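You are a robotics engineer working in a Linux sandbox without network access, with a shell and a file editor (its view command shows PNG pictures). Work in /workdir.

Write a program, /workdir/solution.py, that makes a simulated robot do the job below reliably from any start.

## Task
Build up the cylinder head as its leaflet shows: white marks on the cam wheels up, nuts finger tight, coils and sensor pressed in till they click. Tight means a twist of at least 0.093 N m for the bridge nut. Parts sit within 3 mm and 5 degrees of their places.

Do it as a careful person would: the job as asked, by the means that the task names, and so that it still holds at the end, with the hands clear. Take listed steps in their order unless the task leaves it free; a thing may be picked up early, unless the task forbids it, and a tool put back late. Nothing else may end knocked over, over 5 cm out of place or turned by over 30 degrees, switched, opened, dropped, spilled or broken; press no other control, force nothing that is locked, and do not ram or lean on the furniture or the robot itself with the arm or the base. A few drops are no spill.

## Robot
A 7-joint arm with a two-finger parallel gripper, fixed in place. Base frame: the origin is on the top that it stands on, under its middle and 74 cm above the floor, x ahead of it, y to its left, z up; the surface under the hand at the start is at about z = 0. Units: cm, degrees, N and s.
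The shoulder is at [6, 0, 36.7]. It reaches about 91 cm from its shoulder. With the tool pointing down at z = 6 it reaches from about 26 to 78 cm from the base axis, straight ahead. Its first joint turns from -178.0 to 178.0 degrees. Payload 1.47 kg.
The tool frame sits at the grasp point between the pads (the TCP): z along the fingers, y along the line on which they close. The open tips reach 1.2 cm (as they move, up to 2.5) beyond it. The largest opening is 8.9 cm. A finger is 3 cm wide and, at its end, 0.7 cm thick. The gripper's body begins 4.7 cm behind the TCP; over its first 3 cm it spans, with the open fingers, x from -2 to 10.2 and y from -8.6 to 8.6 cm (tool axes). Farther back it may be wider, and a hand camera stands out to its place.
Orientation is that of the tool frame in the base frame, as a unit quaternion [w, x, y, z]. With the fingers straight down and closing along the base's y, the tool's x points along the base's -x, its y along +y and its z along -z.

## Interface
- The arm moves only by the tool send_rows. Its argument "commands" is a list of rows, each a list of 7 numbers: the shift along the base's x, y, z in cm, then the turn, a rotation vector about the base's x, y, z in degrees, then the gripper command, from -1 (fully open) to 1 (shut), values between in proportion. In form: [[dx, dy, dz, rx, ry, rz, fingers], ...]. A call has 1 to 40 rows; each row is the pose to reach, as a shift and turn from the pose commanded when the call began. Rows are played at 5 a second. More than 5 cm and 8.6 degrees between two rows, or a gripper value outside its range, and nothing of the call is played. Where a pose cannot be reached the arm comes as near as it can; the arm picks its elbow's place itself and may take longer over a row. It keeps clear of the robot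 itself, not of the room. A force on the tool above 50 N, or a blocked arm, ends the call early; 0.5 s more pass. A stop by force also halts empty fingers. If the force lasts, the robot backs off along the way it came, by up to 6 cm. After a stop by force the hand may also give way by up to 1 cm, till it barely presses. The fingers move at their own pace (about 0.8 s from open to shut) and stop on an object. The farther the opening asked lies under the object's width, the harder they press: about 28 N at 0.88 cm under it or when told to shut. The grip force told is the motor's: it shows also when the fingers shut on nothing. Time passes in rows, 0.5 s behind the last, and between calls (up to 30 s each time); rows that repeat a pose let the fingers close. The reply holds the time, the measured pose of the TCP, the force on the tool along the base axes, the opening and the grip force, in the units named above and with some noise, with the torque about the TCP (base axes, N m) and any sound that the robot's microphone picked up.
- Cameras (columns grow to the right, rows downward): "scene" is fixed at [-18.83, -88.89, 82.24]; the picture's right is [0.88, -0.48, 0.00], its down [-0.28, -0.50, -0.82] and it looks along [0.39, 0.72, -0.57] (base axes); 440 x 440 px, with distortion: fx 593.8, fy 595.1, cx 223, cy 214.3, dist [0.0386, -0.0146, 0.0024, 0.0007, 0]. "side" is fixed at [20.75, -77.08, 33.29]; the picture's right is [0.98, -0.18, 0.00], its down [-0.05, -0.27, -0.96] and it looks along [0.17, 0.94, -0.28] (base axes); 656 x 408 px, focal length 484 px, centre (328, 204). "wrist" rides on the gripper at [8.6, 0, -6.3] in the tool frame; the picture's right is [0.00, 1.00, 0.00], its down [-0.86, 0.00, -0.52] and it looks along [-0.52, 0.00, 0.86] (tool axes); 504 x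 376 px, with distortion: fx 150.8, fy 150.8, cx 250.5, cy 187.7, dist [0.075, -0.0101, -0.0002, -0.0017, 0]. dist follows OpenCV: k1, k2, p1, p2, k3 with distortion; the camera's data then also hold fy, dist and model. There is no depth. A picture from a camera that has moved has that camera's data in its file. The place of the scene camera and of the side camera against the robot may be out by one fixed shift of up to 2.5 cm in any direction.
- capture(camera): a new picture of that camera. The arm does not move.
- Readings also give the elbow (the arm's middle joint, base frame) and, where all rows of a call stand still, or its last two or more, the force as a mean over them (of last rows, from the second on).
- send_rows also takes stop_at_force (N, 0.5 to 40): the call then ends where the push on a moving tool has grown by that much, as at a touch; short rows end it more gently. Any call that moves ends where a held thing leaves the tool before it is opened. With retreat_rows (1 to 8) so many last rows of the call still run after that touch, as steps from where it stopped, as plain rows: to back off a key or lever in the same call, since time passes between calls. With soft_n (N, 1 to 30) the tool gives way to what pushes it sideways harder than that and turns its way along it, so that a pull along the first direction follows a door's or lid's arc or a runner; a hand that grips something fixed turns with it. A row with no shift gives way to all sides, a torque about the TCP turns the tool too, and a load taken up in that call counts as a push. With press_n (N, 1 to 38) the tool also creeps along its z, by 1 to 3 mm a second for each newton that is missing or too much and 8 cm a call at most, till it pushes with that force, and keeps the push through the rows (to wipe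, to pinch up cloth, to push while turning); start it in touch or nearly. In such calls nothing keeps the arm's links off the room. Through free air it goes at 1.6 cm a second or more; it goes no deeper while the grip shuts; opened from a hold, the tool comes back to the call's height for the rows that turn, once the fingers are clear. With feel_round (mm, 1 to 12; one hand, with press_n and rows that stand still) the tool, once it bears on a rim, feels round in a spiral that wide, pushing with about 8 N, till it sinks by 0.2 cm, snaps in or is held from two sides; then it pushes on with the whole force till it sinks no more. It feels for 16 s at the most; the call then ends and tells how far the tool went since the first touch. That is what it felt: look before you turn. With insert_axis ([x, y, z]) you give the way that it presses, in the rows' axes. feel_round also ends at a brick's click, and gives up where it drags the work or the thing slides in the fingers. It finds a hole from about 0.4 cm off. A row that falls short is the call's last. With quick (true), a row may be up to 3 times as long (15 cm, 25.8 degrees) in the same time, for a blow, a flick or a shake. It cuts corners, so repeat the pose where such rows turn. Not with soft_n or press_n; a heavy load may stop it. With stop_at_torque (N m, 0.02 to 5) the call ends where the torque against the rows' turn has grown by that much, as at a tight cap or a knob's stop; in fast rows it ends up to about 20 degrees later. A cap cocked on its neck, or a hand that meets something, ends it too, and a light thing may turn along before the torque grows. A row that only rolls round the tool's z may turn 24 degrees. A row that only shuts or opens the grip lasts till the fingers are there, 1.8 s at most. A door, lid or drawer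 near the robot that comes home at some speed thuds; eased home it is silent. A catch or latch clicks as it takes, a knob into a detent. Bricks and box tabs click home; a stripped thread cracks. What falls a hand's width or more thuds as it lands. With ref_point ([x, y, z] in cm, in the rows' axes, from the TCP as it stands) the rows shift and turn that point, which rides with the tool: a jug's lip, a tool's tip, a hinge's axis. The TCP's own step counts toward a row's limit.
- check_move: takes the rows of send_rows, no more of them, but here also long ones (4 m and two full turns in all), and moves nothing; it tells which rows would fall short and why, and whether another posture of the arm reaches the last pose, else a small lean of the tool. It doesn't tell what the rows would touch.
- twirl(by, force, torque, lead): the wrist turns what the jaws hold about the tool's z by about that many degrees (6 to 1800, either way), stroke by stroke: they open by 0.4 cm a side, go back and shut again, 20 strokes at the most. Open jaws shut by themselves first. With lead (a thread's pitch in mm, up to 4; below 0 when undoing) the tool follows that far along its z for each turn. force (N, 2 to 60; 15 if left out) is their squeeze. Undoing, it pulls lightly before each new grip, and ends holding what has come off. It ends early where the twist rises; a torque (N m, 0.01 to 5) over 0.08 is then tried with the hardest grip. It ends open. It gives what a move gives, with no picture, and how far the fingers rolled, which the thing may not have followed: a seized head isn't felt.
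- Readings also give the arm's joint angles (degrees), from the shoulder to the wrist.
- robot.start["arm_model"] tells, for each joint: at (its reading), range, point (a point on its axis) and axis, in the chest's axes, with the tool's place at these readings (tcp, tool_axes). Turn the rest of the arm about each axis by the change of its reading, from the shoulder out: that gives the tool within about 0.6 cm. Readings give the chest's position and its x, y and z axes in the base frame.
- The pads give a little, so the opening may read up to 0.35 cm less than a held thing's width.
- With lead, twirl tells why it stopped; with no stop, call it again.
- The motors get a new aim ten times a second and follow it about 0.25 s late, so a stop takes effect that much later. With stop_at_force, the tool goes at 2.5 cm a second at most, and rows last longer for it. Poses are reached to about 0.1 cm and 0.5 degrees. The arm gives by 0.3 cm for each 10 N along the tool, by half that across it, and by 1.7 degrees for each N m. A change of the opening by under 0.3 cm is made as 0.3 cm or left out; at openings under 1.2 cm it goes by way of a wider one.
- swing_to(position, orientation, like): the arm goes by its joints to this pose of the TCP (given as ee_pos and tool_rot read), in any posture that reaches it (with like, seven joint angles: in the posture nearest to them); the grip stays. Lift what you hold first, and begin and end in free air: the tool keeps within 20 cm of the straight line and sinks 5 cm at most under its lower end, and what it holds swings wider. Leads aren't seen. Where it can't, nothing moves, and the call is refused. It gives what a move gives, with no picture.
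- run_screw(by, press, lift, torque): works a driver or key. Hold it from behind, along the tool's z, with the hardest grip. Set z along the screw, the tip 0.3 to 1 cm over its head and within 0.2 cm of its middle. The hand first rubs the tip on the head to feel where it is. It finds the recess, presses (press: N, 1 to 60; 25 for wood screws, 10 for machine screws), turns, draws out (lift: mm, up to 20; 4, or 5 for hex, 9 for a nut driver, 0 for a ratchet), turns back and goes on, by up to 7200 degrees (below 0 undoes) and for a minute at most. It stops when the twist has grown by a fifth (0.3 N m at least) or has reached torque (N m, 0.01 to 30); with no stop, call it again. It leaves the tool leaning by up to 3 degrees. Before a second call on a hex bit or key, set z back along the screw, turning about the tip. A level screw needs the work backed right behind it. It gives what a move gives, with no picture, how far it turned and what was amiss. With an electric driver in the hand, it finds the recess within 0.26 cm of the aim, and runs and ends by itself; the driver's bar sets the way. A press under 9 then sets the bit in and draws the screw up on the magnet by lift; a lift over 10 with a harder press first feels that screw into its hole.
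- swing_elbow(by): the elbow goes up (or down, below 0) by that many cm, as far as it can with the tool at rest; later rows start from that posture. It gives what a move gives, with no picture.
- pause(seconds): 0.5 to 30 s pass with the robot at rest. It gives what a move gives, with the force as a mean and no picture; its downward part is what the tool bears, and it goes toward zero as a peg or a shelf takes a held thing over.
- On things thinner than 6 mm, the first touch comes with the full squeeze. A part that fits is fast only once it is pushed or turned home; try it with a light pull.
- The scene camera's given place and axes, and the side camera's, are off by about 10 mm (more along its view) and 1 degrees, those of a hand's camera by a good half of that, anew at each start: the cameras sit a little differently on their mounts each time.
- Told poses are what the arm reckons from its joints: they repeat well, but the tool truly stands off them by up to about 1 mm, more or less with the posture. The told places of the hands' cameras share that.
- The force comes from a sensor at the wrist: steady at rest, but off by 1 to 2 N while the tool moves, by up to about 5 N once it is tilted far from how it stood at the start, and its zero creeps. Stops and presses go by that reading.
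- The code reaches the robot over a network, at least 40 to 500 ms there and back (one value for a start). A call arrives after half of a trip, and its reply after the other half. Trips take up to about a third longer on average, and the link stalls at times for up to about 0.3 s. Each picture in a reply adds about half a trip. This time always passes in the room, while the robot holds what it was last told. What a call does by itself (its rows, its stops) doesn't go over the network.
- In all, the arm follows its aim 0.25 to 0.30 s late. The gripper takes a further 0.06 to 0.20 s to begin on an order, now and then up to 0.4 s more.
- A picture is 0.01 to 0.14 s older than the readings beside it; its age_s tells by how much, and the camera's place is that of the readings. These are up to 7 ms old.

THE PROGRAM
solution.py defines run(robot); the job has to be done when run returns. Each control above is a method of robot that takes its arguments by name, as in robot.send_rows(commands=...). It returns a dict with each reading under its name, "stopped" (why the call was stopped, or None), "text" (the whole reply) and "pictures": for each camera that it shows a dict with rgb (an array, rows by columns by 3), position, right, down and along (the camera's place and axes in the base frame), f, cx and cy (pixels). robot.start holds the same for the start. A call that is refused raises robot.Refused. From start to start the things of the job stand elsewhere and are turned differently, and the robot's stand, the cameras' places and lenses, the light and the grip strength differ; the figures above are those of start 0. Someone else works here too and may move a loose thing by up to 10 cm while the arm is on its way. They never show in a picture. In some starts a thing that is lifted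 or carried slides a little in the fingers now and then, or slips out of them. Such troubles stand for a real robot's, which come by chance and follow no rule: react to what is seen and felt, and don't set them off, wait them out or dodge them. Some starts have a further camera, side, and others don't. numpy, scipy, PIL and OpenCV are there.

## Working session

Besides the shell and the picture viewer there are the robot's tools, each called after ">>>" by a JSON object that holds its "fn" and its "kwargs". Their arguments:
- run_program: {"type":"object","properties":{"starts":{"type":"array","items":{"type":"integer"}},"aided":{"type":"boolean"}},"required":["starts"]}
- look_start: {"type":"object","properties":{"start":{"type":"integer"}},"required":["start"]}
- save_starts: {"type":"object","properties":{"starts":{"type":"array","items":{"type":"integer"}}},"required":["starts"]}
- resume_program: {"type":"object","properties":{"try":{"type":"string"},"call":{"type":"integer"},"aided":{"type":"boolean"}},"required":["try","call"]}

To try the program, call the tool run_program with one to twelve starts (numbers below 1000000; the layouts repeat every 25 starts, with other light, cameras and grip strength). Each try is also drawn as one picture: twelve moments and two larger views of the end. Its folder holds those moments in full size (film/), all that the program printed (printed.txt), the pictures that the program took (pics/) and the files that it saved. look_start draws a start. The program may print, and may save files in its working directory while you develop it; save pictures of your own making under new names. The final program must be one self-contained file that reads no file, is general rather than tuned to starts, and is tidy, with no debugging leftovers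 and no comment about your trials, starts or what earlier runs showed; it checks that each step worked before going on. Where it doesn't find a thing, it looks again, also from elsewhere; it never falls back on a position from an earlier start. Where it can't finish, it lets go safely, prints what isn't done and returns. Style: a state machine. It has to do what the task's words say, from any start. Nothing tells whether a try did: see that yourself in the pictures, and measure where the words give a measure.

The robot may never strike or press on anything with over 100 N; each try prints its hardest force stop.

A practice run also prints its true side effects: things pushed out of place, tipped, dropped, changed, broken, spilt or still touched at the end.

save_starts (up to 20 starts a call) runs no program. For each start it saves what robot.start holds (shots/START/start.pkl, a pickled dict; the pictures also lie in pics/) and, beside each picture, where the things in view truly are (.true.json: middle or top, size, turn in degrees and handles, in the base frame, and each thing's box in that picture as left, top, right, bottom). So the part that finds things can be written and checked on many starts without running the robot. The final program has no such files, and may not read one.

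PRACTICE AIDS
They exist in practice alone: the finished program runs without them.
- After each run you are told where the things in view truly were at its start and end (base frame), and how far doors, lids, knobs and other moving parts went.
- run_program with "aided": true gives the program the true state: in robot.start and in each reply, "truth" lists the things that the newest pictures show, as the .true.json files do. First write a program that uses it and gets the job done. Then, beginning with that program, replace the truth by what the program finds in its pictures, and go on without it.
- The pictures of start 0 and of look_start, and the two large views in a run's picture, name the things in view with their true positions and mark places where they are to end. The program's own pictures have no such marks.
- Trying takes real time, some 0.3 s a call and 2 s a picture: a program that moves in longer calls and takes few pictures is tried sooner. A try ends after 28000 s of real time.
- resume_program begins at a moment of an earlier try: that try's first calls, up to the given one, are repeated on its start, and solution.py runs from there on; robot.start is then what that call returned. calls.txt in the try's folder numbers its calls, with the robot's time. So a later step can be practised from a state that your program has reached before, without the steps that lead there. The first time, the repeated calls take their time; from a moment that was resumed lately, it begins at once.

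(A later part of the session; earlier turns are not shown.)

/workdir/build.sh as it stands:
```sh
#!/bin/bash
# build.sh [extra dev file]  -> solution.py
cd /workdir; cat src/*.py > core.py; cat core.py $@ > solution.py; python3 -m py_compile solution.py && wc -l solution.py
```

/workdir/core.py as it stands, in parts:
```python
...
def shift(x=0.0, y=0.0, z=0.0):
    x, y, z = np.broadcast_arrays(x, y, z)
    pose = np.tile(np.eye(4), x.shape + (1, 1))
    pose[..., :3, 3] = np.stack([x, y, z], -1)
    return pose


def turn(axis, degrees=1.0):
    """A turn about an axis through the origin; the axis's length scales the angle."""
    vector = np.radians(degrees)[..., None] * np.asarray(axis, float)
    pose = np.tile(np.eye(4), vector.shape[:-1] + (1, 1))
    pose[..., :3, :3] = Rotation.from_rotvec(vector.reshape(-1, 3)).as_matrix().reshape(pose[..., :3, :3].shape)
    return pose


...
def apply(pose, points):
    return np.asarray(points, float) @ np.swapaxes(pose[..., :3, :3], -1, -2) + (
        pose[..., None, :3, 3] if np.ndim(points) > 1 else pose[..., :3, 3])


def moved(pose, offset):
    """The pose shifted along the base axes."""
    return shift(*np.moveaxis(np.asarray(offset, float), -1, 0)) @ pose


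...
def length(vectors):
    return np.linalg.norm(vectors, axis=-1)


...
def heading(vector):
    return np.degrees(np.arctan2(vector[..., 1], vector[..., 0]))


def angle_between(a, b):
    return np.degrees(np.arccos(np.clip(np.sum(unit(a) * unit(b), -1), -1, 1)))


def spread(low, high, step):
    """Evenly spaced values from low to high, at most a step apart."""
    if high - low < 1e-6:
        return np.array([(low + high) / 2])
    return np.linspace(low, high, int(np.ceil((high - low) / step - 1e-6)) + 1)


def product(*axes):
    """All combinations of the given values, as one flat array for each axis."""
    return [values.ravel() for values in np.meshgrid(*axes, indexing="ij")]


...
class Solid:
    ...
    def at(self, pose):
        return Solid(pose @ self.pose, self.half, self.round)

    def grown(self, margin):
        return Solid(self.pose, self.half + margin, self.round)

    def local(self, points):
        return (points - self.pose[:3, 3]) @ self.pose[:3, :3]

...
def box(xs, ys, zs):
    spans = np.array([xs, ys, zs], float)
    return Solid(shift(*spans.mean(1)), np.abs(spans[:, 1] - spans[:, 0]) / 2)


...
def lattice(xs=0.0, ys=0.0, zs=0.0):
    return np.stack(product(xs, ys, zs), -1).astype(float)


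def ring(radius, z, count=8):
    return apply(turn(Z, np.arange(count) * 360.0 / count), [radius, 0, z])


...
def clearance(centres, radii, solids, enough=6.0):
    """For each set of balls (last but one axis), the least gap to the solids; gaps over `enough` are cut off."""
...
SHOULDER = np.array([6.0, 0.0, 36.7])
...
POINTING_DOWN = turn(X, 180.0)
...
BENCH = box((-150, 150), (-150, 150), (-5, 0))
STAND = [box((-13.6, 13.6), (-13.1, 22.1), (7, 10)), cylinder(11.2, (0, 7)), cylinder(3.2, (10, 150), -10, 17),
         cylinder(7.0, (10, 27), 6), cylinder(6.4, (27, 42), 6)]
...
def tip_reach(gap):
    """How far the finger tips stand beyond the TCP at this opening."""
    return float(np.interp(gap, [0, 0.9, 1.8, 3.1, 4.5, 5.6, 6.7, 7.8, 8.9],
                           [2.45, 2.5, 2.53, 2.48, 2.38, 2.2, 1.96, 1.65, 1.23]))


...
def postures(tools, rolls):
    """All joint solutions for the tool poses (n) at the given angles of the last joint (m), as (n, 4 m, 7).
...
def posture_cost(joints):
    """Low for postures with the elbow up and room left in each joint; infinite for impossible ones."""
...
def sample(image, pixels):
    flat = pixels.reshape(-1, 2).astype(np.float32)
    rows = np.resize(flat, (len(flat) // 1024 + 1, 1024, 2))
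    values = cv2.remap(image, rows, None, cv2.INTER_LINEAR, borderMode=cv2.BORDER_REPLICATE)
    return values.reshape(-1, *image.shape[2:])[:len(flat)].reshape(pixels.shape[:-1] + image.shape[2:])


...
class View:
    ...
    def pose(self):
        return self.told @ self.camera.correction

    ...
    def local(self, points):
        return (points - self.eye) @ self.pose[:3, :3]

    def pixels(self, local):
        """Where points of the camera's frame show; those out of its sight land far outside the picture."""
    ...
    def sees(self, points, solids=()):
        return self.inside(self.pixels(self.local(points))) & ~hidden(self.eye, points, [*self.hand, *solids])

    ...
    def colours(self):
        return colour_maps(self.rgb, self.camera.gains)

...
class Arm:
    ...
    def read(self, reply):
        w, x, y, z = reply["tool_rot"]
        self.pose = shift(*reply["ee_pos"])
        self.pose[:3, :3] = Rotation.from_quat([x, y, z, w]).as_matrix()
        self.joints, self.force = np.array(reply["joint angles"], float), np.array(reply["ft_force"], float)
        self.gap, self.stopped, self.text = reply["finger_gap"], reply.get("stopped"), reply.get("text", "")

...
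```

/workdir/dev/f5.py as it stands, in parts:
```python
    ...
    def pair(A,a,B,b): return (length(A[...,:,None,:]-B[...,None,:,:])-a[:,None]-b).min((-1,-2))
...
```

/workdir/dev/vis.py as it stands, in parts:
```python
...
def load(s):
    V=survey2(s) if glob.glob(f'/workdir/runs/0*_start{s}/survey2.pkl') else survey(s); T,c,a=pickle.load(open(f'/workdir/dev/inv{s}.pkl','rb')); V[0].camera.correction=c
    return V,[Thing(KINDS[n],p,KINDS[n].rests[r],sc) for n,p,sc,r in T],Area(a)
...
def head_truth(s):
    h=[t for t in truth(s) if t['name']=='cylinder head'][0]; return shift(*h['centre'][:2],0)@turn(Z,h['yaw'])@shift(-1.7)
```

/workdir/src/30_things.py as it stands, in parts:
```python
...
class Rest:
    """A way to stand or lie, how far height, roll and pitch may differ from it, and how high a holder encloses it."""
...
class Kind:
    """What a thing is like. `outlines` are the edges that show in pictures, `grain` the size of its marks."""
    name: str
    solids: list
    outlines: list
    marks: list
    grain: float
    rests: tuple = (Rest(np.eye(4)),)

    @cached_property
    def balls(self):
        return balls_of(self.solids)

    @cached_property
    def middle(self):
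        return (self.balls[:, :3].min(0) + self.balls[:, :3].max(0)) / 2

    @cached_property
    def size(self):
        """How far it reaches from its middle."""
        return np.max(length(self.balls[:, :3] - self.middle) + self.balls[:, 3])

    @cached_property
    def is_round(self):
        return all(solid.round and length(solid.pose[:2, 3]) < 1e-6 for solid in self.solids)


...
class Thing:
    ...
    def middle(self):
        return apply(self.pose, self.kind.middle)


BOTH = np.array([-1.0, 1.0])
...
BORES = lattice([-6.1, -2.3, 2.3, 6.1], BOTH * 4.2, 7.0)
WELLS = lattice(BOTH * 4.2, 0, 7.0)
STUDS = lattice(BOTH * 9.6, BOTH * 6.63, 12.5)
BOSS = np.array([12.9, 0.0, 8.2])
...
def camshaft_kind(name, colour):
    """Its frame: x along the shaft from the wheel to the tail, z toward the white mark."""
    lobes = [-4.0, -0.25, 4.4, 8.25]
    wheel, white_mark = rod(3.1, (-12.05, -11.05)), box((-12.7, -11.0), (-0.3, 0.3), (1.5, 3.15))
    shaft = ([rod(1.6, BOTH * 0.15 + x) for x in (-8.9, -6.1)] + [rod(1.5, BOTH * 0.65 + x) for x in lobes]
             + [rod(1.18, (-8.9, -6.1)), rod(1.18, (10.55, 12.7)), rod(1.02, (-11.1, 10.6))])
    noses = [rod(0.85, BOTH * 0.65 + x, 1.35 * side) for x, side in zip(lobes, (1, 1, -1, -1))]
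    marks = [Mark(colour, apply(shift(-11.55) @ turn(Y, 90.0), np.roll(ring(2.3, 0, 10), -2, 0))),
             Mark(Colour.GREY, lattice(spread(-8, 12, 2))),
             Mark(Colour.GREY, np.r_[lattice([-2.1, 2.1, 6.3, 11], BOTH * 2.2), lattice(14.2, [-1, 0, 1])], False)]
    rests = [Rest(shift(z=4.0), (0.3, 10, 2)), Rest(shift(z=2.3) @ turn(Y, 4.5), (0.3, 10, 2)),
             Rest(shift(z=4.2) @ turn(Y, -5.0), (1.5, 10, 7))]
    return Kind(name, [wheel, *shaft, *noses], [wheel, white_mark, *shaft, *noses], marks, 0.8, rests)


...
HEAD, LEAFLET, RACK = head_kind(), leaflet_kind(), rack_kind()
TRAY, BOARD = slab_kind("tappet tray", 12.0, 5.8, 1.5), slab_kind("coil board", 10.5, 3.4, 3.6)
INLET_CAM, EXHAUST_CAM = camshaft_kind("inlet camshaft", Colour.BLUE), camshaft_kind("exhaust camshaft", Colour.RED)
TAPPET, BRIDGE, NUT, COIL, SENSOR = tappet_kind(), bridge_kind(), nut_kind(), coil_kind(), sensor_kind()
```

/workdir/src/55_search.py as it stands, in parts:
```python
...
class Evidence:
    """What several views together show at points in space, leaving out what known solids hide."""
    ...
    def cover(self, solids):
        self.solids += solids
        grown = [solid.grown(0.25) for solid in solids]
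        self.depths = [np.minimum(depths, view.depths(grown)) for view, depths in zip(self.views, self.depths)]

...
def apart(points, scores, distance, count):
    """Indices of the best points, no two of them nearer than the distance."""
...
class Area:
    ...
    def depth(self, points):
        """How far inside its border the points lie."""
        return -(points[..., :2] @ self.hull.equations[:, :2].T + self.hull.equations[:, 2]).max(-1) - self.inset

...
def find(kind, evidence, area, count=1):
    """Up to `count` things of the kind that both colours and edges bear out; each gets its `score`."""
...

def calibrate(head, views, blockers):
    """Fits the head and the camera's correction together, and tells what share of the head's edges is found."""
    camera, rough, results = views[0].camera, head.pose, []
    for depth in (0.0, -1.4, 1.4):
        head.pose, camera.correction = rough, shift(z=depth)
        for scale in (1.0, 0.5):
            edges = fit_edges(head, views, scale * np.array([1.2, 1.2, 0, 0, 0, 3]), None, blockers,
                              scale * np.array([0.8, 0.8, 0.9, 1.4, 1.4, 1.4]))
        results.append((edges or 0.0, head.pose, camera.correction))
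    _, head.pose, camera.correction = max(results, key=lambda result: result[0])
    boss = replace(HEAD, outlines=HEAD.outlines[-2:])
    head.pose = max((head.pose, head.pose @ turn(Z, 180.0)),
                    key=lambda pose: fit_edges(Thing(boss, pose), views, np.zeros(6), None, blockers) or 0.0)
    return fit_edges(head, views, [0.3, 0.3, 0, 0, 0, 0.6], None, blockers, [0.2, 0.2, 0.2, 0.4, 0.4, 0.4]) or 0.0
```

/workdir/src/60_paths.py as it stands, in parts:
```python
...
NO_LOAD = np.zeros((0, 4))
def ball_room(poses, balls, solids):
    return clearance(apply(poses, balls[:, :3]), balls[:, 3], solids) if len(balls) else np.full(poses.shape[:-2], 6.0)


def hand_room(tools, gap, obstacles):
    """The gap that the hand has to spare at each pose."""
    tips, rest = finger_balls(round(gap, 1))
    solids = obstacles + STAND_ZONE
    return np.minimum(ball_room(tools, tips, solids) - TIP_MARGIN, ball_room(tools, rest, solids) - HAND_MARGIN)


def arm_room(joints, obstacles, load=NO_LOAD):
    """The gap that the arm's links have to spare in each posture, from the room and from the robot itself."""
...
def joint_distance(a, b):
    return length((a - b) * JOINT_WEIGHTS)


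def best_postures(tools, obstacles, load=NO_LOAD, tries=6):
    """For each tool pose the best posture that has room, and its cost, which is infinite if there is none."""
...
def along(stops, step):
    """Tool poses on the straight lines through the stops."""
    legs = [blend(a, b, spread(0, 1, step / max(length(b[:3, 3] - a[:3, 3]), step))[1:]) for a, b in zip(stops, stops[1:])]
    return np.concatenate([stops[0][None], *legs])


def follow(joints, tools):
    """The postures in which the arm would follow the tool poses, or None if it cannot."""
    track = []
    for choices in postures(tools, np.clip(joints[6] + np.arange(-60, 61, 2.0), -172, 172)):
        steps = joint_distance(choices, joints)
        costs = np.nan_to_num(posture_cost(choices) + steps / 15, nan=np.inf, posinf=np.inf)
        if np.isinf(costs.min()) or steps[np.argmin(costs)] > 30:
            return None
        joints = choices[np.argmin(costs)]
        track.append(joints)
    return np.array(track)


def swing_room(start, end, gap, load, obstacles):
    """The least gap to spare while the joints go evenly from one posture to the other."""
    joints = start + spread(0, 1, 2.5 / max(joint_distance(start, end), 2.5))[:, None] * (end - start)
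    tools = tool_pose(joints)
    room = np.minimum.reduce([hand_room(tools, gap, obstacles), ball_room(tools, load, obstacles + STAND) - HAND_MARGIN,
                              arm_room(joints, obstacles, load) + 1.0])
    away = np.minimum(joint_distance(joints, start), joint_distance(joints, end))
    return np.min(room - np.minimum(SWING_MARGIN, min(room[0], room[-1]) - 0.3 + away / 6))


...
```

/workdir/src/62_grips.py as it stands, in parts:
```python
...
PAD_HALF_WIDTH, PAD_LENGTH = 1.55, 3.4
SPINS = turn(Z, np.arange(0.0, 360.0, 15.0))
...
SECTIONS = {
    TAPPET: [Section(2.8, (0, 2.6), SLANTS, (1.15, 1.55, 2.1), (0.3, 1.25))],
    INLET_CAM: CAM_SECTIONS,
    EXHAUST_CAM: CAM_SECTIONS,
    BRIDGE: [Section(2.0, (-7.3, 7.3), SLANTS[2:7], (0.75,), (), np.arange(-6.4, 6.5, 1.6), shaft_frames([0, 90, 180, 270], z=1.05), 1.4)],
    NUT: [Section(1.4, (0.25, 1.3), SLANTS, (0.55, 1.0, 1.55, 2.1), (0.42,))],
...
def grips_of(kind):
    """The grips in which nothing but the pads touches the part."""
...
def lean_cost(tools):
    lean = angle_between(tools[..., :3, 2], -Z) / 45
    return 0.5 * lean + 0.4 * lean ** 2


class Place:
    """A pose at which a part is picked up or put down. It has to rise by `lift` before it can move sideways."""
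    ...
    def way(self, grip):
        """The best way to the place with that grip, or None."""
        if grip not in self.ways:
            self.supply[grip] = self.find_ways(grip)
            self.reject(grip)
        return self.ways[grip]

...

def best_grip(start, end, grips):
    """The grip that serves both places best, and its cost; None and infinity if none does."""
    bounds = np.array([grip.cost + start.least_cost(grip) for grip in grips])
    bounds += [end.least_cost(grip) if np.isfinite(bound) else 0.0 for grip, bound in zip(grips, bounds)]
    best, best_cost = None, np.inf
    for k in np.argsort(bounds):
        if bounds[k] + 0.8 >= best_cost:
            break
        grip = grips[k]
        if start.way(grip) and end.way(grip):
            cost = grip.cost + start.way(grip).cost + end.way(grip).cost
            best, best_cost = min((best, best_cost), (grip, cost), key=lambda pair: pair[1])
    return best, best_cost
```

```bash
cd /workdir && python3 - <<'E'
p='src/60_paths.py'; s=open(p).read()
a=s.index('def follow'); b=s.index('def swing_room')
s=s[:a]+'''def follow(joints, tools):
    """The postures in which the arm would follow the tool poses, or None if it cannot."""
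    track = []
    for choices in postures(tools, np.clip(joints[6] + 70 * np.linspace(-1, 1, 81) * np.abs(np.linspace(-1, 1, 81)), -172, 172)):
        change, stoop = choices - joints, np.radians(joints[1])
        change[:, 0] += change[:, 2] * np.cos(stoop)
        change[:, 2] *= 0.2 + abs(np.sin(stoop))
        steps = joint_distance(change, 0.0)
        costs = np.where(steps < 30, posture_cost(choices) + steps / 15, np.inf)
        if np.isinf(costs.min()):
            return None
        joints = choices[np.argmin(costs)]
        track.append(joints)
    return np.array(track)


'''+s[b:]
open(p,'w').write(s)

p='src/30_things.py'; s=open(p).read()
s+='''
# How many there are of each loose thing, in the order of looking for them, and the score from which a find counts.
STOCK = {TRAY: (1, 0.5), BOARD: (1, 0.5), RACK: (1, 0.45), INLET_CAM: (1, 0.45), EXHAUST_CAM: (1, 0.45), SENSOR: (1, 0.47),
         COIL: (2, 0.5), BRIDGE: (2, 0.62), TAPPET: (8, 0.52), NUT: (4, 0.66)}


@dataclass(eq=False)
class Seat:
    """A part's place in the head's frame.

    The part can first touch the head `entry` above that pose, and is let go when it is at most `release` above it.
    """
    kind: Kind
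    pose: np.ndarray
    entry: float
    release: float = 0.0


SEATS = ([Seat(TAPPET, shift(x, y, 5.4), 1.6, 0.6) for x, y, _ in BORES]
         + [Seat(INLET_CAM, shift(-2.07, -4.2, 9.6), 1.8), Seat(EXHAUST_CAM, shift(-2.07, 4.2, 9.6), 1.8)]
         + [Seat(BRIDGE, shift(x, 0, 9.6) @ turn(Z, 90.0), 2.9) for x in BOTH * 9.6]
         + [Seat(NUT, shift(x, y, 11.7), 0.8, 0.8) for x, y, _ in STUDS[[0, 3, 1, 2]]]
         + [Seat(COIL, shift(x, y, 2.7), 4.3, 0.3) for x, y, _ in WELLS] + [Seat(SENSOR, shift(BOSS[0], 0, 5.8), 2.4, 0.5)])
'''
open(p,'w').write(s)
E
cat > src/63_scene.py <<'E'


# ---------------------------------------------------------------------------------------------------------
# What is known of the bench
# ---------------------------------------------------------------------------------------------------------

class Scene:
    """The head, the leaflet, the loose things and the parts that are fitted."""

    def __init__(self, head, leaflet, area):
        self.head, self.leaflet, self.area = head, leaflet, area
        self.loose, self.fitted, self.mistaken = [], {}, []

    def solids(self, *without):
        things = [self.head, self.leaflet, *self.loose, *self.fitted.values()]
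        return [solid for thing in things if thing not in without for solid in thing.solids]

    def obstacles(self, *without):
        """The things' solids and the wall behind the leaflet."""
        return self.solids(*without) + [box((-40, -18.5), (-150, 150), (0, 150)).at(self.leaflet.pose)]

    def swing_obstacles(self):
        """For swings, the space just over the bench counts as taken too."""
        return self.obstacles() + [box((-150, 150), (-150, 150), (-5, 11))]

    def parts(self, kind):
        return [thing for thing in self.loose if thing.kind is kind]

    def missing(self, kind):
        return STOCK[kind][0] - len(self.parts(kind)) - sum(seat.kind is kind for seat in self.fitted)

    def forget_moved(self, views):
        """Forgets the loose things that the views show to be no longer there; tells whether there were any."""
        gone = [thing for thing in self.loose if presence(thing, views, STAND + self.solids(thing)) < 0.3]
        self.loose = [thing for thing in self.loose if thing not in gone]
        return gone

    def find_missing(self, views, area):
        evidence = Evidence(views, STAND + self.solids())
        for kind, (_, least) in STOCK.items():
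            if self.missing(kind):
                wrong = [thing.middle for thing in self.mistaken if thing.kind is kind]
                found = [thing for thing in find(kind, evidence, area, self.missing(kind) + len(wrong))
                         if thing.score > least and all(length(thing.middle - spot) > 1.5 for spot in wrong)]
                for thing in found[:self.missing(kind)]:
                    self.loose.append(thing)
                    evidence.cover(thing.solids)
E
cat > src/64_plans.py <<'E'


# ---------------------------------------------------------------------------------------------------------
# Deciding how a part gets to its seat
# ---------------------------------------------------------------------------------------------------------

EASY_COST, STAGING_COST = 3.0, 1.5


@dataclass
class Transfer:
    """Picks a part up at one place and takes it to another: its seat or, to be gripped anew, a spot on the bench."""
    thing: Thing
    grip: Grip
    start: Place
    end: Place
    cost: float
    staging: bool = False


@dataclass
class Touch:
    """Sets the shut finger tips on a part and, for a drag, draws them along by `offset`."""
    thing: Thing
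    tool: np.ndarray
    lane: Lane
    offset: np.ndarray
    way_out: Lane


def source_place(scene, thing, *ignored):
    lift = max(thing.rest.enclosed - thing.pose[2, 3], 0.0) + (2.2 if thing.kind in (INLET_CAM, EXHAUST_CAM) else 0.8)
    return Place(thing.kind, thing.pose, scene.obstacles(thing, *ignored), lift)


def seat_place(scene, seat, thing):
    return Place(seat.kind, moved(scene.head.pose @ seat.pose, seat.release * Z), scene.obstacles(thing),
                 seat.entry - seat.release + 1.0)


def free_spots(scene, thing, near, count):
    """Spots of the bench in easy reach with room for the thing and the hand, the best first."""
    spots = scene.area.spots(2.5)
    radius = length(spots - SHOULDER * X)
    spots, radius = spots[(radius > 27) & (radius < 64)], radius[(radius > 27) & (radius < 64)]
    solids = scene.obstacles(thing) + STAND
    low = np.minimum(clearance(spots[:, None] + Z, 0.0, solids, 20), scene.area.depth(spots) - 2) - thing.kind.size
    high = clearance(spots[:, None] + 10 * Z, 0.0, solids, 20)
    scores = 0.5 * np.minimum(low, 6) + 0.2 * high - length(spots - near) / 25 - np.abs(radius - 44) / 10
    return spots[low > 1.5][apart(spots[low > 1.5], scores[low > 1.5], 9.0, count)]


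def staging_places(scene, thing, near):
    """Places where the thing could be put down on the bench."""
    kind, obstacles = thing.kind, scene.obstacles(thing)
    rest = kind.rests[0]
    yaws = [0.0] if kind.is_round and rest.pose[2, 2] > 0.9 else np.arange(0.0, 360.0 if kind is not BRIDGE else 180.0, 45.0)
    for spot in free_spots(scene, thing, near, 4):
        centred = moved(rest.pose, -apply(rest.pose, kind.middle) * [1, 1, 0])
        yield [Place(kind, moved(turn(Z, heading(spot - SHOULDER) + yaw) @ centred, spot), obstacles) for yaw in yaws]


def staged_transfer(scene, thing, start, grips, seat):
    """The best transfer, with one of the grips, to a spot from which the part can be taken to its seat (if any)."""
    fitting = [grip for grip in grips_of(thing.kind) if grip.fits]
    for places in staging_places(scene, thing, (thing.middle + scene.head.middle) / 2 * [1, 1, 0]):
        best = None
        for place in places:
            grip, cost = best_grip(start or place, place, grips, best.cost if best else np.inf)
            if grip and seat:
                cost = max(cost, best_grip(place, seat, fitting, best.cost if best else np.inf)[1])
            if cost < (best.cost if best else np.inf):
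                best = Transfer(thing, grip, start, place, cost, True)
            if cost < EASY_COST:
                break
        if best:
            return replace(best, cost=best.cost + STAGING_COST)
    return None


def fingertip_poses(points):
    """Tool poses, upright and leaning every way, whose shut tips are just over one of the points."""
    lean, toward, roll = product([20.0, 35.0, 50.0], np.arange(0.0, 360.0, 30.0), [0.0, 90.0, 180.0, 270.0])
    turns = np.r_[SPINS, turn(Z, toward) @ turn(Y, lean) @ turn(Z, roll)] @ POINTING_DOWN
    corners = apply(turns, lattice(BOTH * PAD_HALF_WIDTH, BOTH * 0.7, tip_reach(0.0)))
    lowest = corners[..., 2:] < corners[..., 2:].min(1, keepdims=True) + 0.01
    return moved(turns, points[:, None] + 0.4 * Z - (corners * lowest).sum(1) / lowest.sum(1)).reshape(-1, 4, 4)


def touches(scene, thing, points, offsets):
    """Ways to touch the thing at one of the points and to move on by one of the offsets, the best first."""
    place, tools = Place(thing.kind, thing.pose, scene.obstacles(thing)), fingertip_poses(points)
    costs = lean_cost(tools) + np.repeat(length(points - thing.middle), len(tools) // len(points)) / 6
    room = np.minimum(hand_room(moved(tools, -0.6 * Z), 0.0, place.obstacles + [BENCH]), hand_room(tools, 0.0, place.own) + 1.0)
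    free = np.flatnonzero(room > 0)
    free = free[np.argsort(costs[free])[:150]]
    if not len(free):
        return
    joints, posture_costs = best_postures(tools[free], place.obstacles + [BENCH])
    costs = costs[free] + posture_costs + 0.5 * np.maximum(1 - room[free], 0)
    for k in np.argsort(costs)[:min(np.isfinite(costs).sum(), 30)]:
        tool = tools[free[k]]
        lane = place.lane(tool, joints[k], 0.0, NO_LOAD)
        for offset in offsets if lane else ():
            line = along([tool, moved(tool, offset)], 1.0)
            track = follow(joints[k], line[::2]) if hand_room(line, 0.0, place.obstacles).min() > 0 else None
            if track is not None and arm_room(track, place.obstacles + [BENCH]).min() > 0:
                way_out = Place(thing.kind, moved(thing.pose, offset), place.obstacles).lane(line[-1], track[-1], 0.0, NO_LOAD)
                if way_out:
                    yield Touch(thing, tool, lane, offset, way_out)


def drag(scene, thing):
    """A way to draw the thing along the bench to where it has more room round it, or None."""
    solids, centres = scene.obstacles(thing) + STAND, apply(thing.pose, thing.kind.balls[:, :3])
    offsets = np.r_[ring(4.0, 0, 16), ring(7.0, 0, 16)]
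    poses = moved(thing.pose, np.r_[[0 * X], offsets])
    middles = apply(poses, thing.kind.middle)
    radius = length((middles - SHOULDER)[:, :2])
    freedom = (sum(clearance(middles[:, None] + height * Z, 0.0, solids, 9.0) for height in (1, 8))
               - np.maximum(26 - radius, 0) - 2 * np.maximum(radius - 66, 0))
    swept = ball_room(moved(thing.pose, offsets * spread(0, 1, 0.125)[:, None, None]), thing.kind.balls, solids)
    allowed = (swept.min(0) > np.minimum(swept[0], 0.3) - 0.15) & (scene.area.depth(middles[1:]) > thing.kind.size + 2)
    gains = np.where(allowed, freedom[1:] - freedom[0], 0.0)
    tops = centres + thing.kind.balls[:, 3:] * Z
    points = tops[apart(tops, tops[:, 2] - 0.01 * length(tops - thing.middle), 1.8, 9)]
    return next(touches(scene, thing, points, offsets[np.argsort(-gains)[:min(np.sum(gains > 1), 6)]]), None)


def plan_for(scene, seat, staged):
    """The next step toward filling the seat: a Transfer, a Touch, or None. `staged` parts were put down to be regripped."""
    grips, end = grips_of(seat.kind), seat_place(scene, seat, None)
    fitting = [grip for grip in grips if grip.fits]
    parts = sorted(scene.parts(seat.kind), key=lambda thing: (thing not in staged, abs(length(thing.middle - SHOULDER * X) - 42)))
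    starts, best = {thing: source_place(scene, thing) for thing in parts}, None
    for thing, start in starts.items():
        grip, cost = best_grip(start, end, fitting, best.cost if best else np.inf)
        best = Transfer(thing, grip, start, end, cost) if grip else best
        if grip and (cost < EASY_COST or thing in staged):
            return best
    for thing, start in starts.items():
        if not best or best.cost > EASY_COST + STAGING_COST:
            detour = staged_transfer(scene, thing, start, grips, end)
            best = detour if detour and (not best or detour.cost < best.cost) else best
        if best:
            return best
    for thing in parts:
        for other in scene.loose:
            if (other is not thing and other.kind in SECTIONS and gap_between(thing, other) < 5
                    and any(source_place(scene, thing, other).has_way(grips))):
                best = best or staged_transfer(scene, other, source_place(scene, other), grips_of(other.kind), None)
    return best or next(filter(None, (drag(scene, thing) for thing in parts)), None)
E
python3 - <<'E'
p='/workdir/src/62_grips.py'; s=open(p).read()
s=s.replace('''def best_grip(start, end, grips):
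    """The grip that serves both places best, and its cost; None and infinity if none does."""''','''def best_grip(start, end, grips, limit=np.inf):
    """The grip that serves both places best, and its cost; None and infinity if none stays under the limit."""''')
s=s.replace('''        if bounds[k] + 0.8 >= best_cost:''','''        if bounds[k] + 0.8 >= min(best_cost, limit):''')
s=s.replace('''            best, best_cost = min((best, best_cost), (grip, cost), key=lambda pair: pair[1])
''','''            if cost < min(best_cost, limit):
                best, best_cost = grip, cost
''')
open(p,'w').write(s)
p='/workdir/src/64_plans.py'; s=open(p).read()
s=s.replace('''            if (other is not thing and other.kind in SECTIONS and gap_between(thing, other) < 5
                    and any(source_place(scene, thing, other).has_way(grips))):
                best = best or staged_transfer(scene, other, source_place(scene, other), grips_of(other.kind), None)
''','''            if (not best and other is not thing and other.kind in SECTIONS
                    and ball_room(thing.pose, thing.kind.balls, other.solids) < 5
                    and any(map(source_place(scene, thing, other).way, grips))):
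                best = staged_transfer(scene, other, source_place(scene, other), grips_of(other.kind), None)
''')
open(p,'w').write(s)
p='/workdir/src/30_things.py'; s=open(p).read()
s=s.replace('''    rests = [Rest(shift(z=4.0), (0.3, 10, 2)), Rest(shift(z=2.3) @ turn(Y, 4.5), (0.3, 10, 2)),''','''    rests = [Rest(shift(z=2.3) @ turn(Y, 4.5), (0.3, 10, 2)), Rest(shift(z=4.0), (0.3, 10, 2)),''')
s=s.replace('''    """What a thing is like. `outlines` are the edges that show in pictures, `grain` the size of its marks."""''','''    """What a thing is like. `outlines` are the edges that show in pictures, `grain` the size of its marks.

    The first of its `rests` is the way that it is put down on the bench.
    """''')
open(p,'w').write(s)
p='/workdir/src/55_search.py'; s=open(p).read()
s=s.replace('''def calibrate(''','''def presence(thing, views, blockers):
    """How far the views allow that the thing is where it is thought to be, from 0 to 1; 1 if they do not show it."""
    points = [apply(thing.pose, mark.points) for mark in thing.kind.marks]
    shares = []
    for mark, spots in zip(thing.kind.marks, points):
        total, count = 0.0, 0
        for view in views if mark.present else ():
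            near = spots[length(spots - view.eye) < 60 * thing.kind.grain]
            seen = near[view.sees(near, [solid.grown(0.4) for solid in blockers])]
            total += np.sum(sample(view.colours[mark.colour], view.pixels(view.local(seen)))) / 255 if len(seen) else 0
            count += len(seen)
        shares.append(min(total / count / mark.share, 1) if count >= len(spots) else 1.0)
    return min(shares)


def calibrate(''')
open(p,'w').write(s)
E
cat > dev/p5.py <<'E'
from vis import *
def scene_of(s):
    V,T,area=load(s); area.inset=1
    for t in T:
        if 'shaft' in t.kind.name and 'rack' not in t.kind.name: t.rest=t.kind.rests[2]
    sc=Scene(T[1],T[0],area); sc.loose=T[2:]
    if length(sc.head.pose[:3,3]-head_truth(s)[:3,3])>1: sc.head.pose=head_truth(s)
    return V,sc
def test(s):
    V,sc=scene_of(s); out=[]; t0=time.process_time(); staged=[]
    lean=lambda T:angle_between(T[:3,2],-Z)
    for seat in SEATS:
        for k in range(5):
            t1=time.process_time(); p=plan_for(sc,seat,staged); dt=time.process_time()-t1; dt=f' {dt:.0f}s' if dt>4 else ''
            if p is None: out.append(f'{seat.kind.name} NONE {[t.middle.round(0) for t in sc.parts(seat.kind)]}{dt}'); break
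            t=p.thing; tag=f"{t.kind.name[:3]}({t.middle[0]:.0f},{t.middle[1]:.0f})"
            if isinstance(p,Touch): out.append(f"{tag} DRAG {p.offset[:2].round(0)} l{lean(p.tool):.0f}{dt}"); t.pose=moved(t.pose,p.offset); continue
            a,b=p.start.way(p.grip),p.end.way(p.grip)
            if p.staging or p.cost>LIM or dt: out.append(f"{tag} {'STAGE ' if p.staging else ''}{p.cost:.1f} l{lean(a.tool):.0f}>{lean(b.tool):.0f}{dt}")
            if p.staging: t.pose=b.part; t.rest=t.kind.rests[0]; staged.append(t); continue
            sc.loose.remove(t); t.pose=sc.head.pose@seat.pose; sc.fitted[seat]=t; break
    print(s,f'{time.process_time()-t0:.0f}s',' | '.join(out),flush=True)
if __name__=='__main__':
    LIM=float(sys.argv[1])
    for s in map(int,sys.argv[2:]): test(s)
E
./build.sh; export OMP_NUM_THREADS=1 OPENBLAS_NUM_THREADS=1; (python3 dev/p5.py 4 0 1 2 3 4 5 6 7 8 9 10 > /tmp/a.txt 2>&1 & python3 dev/p5.py 4 12 13 14 15 16 17 18 19 20 21 22 23 24 > /tmp/b.txt 2>&1; wait); cat /tmp/a.txt /tmp/b.txt
```

```text
1696 solution.py
0 13s coi(41,7) 4.5 l12>75 | sen(44,-27) STAGE 4.9 l1>0 4s
1 14s bri(8,26) DRAG [0. 7.] l20 | nut(59,-24) STAGE 4.5 l15>15 | sen(33,-36) 4.7 l61>30 5s
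2 21s bridge NONE [array([18., 12.,  1.])] | nut(84,-12) STAGE 5.1 l45>45 | coi(45,14) STAGE 4.6 l3>3 | sen(49,-14) STAGE 4.8 l3>0 5s
3 14s bri(21,38) STAGE 3.0 l0>0 | coi(41,-32) STAGE 4.5 l2>3 4s
4 13s sen(38,-6) STAGE 4.8 l2>0 4s
5 14s nut(60,5) STAGE 3.6 l0>0 | sen(34,-6) STAGE 4.9 l21>15 | coi(58,-5) 4.2 l19>75
6 19s bri(33,25) STAGE 2.9 l15>15 | coi(59,-24) 3.8 l12>75 5s
7 12s tap(49,40) DRAG [-5. -5.] l20
8 9s nut(44,-8) STAGE 4.3 l0>0
9 22s tap(15,9) STAGE 4.9 l30>30 | coi(42,8) STAGE 4.6 l3>3 | sen(19,13) DRAG [ 5. -5.] l35 | sen(24,8) 4.6 l41>45 7s
10 14s coi(46,-18) STAGE 4.1 l1>3 | coi(56,2) STAGE 4.1 l3>3 | sen(24,-26) 4.2 l18>75
12 15s tap(15,-6) 4.0 l30>30 | nut(59,5) STAGE 6.2 l45>45 | coi(42,21) STAGE 4.6 l3>3 | sen(48,0) STAGE 5.0 l11>15 5s
13 21s bri(16,12) DRAG [6. 3.] l35 | coi(55,-39) STAGE 4.6 l3>3 | sen(28,-35) STAGE 4.7 l1>0 5s
14 12s sen(30,12) STAGE 5.2 l1>0 5s
15 15s coi(21,-6) STAGE 4.6 l3>3 5s
16 19s coi(42,-9) 4.3 l12>75 | sen(50,-24) 4.8 l15>75 8s
17 20s bri(16,25) DRAG [0. 7.] l35 | coi(52,-22) STAGE 4.5 l1>3 4s | coi(58,-18) STAGE 4.5 l2>3 | sen(36,-8) 4.1 l14>75
18 14s bri(5,23) DRAG [0. 7.] l50 | coi(57,-31) STAGE 4.5 l2>3
19 18s coi(45,40) 4.1 l11>75 | coi(60,-7) STAGE 4.6 l3>3 | sen(42,9) STAGE 5.3 l1>0 6s
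20 17s bri(31,36) STAGE 5.3 l30>30 | coi(50,-7) DRAG [ 3. -6.] l0 | sen(35,-28) STAGE 4.9 l1>0 5s
21 21s nut(15,3) STAGE 8.1 l60>60 | coi(44,5) STAGE 4.1 l3>3 | coi(6,-22) STAGE 4.5 l3>3 | sen(49,-18) STAGE 5.1 l3>0 5s
22 16s sen(24,-44) STAGE 5.1 l1>0 6s
23 18s nut(20,-1) 4.0 l0>0 | nut(39,-2) STAGE 6.9 l45>45 | coi(53,-27) STAGE 4.5 l3>3 | sen(32,-18) STAGE 4.8 l4>0
24 10s coil NONE [array([47., -5.,  1.])] | sen(50,-15) 4.3 l14>75
```

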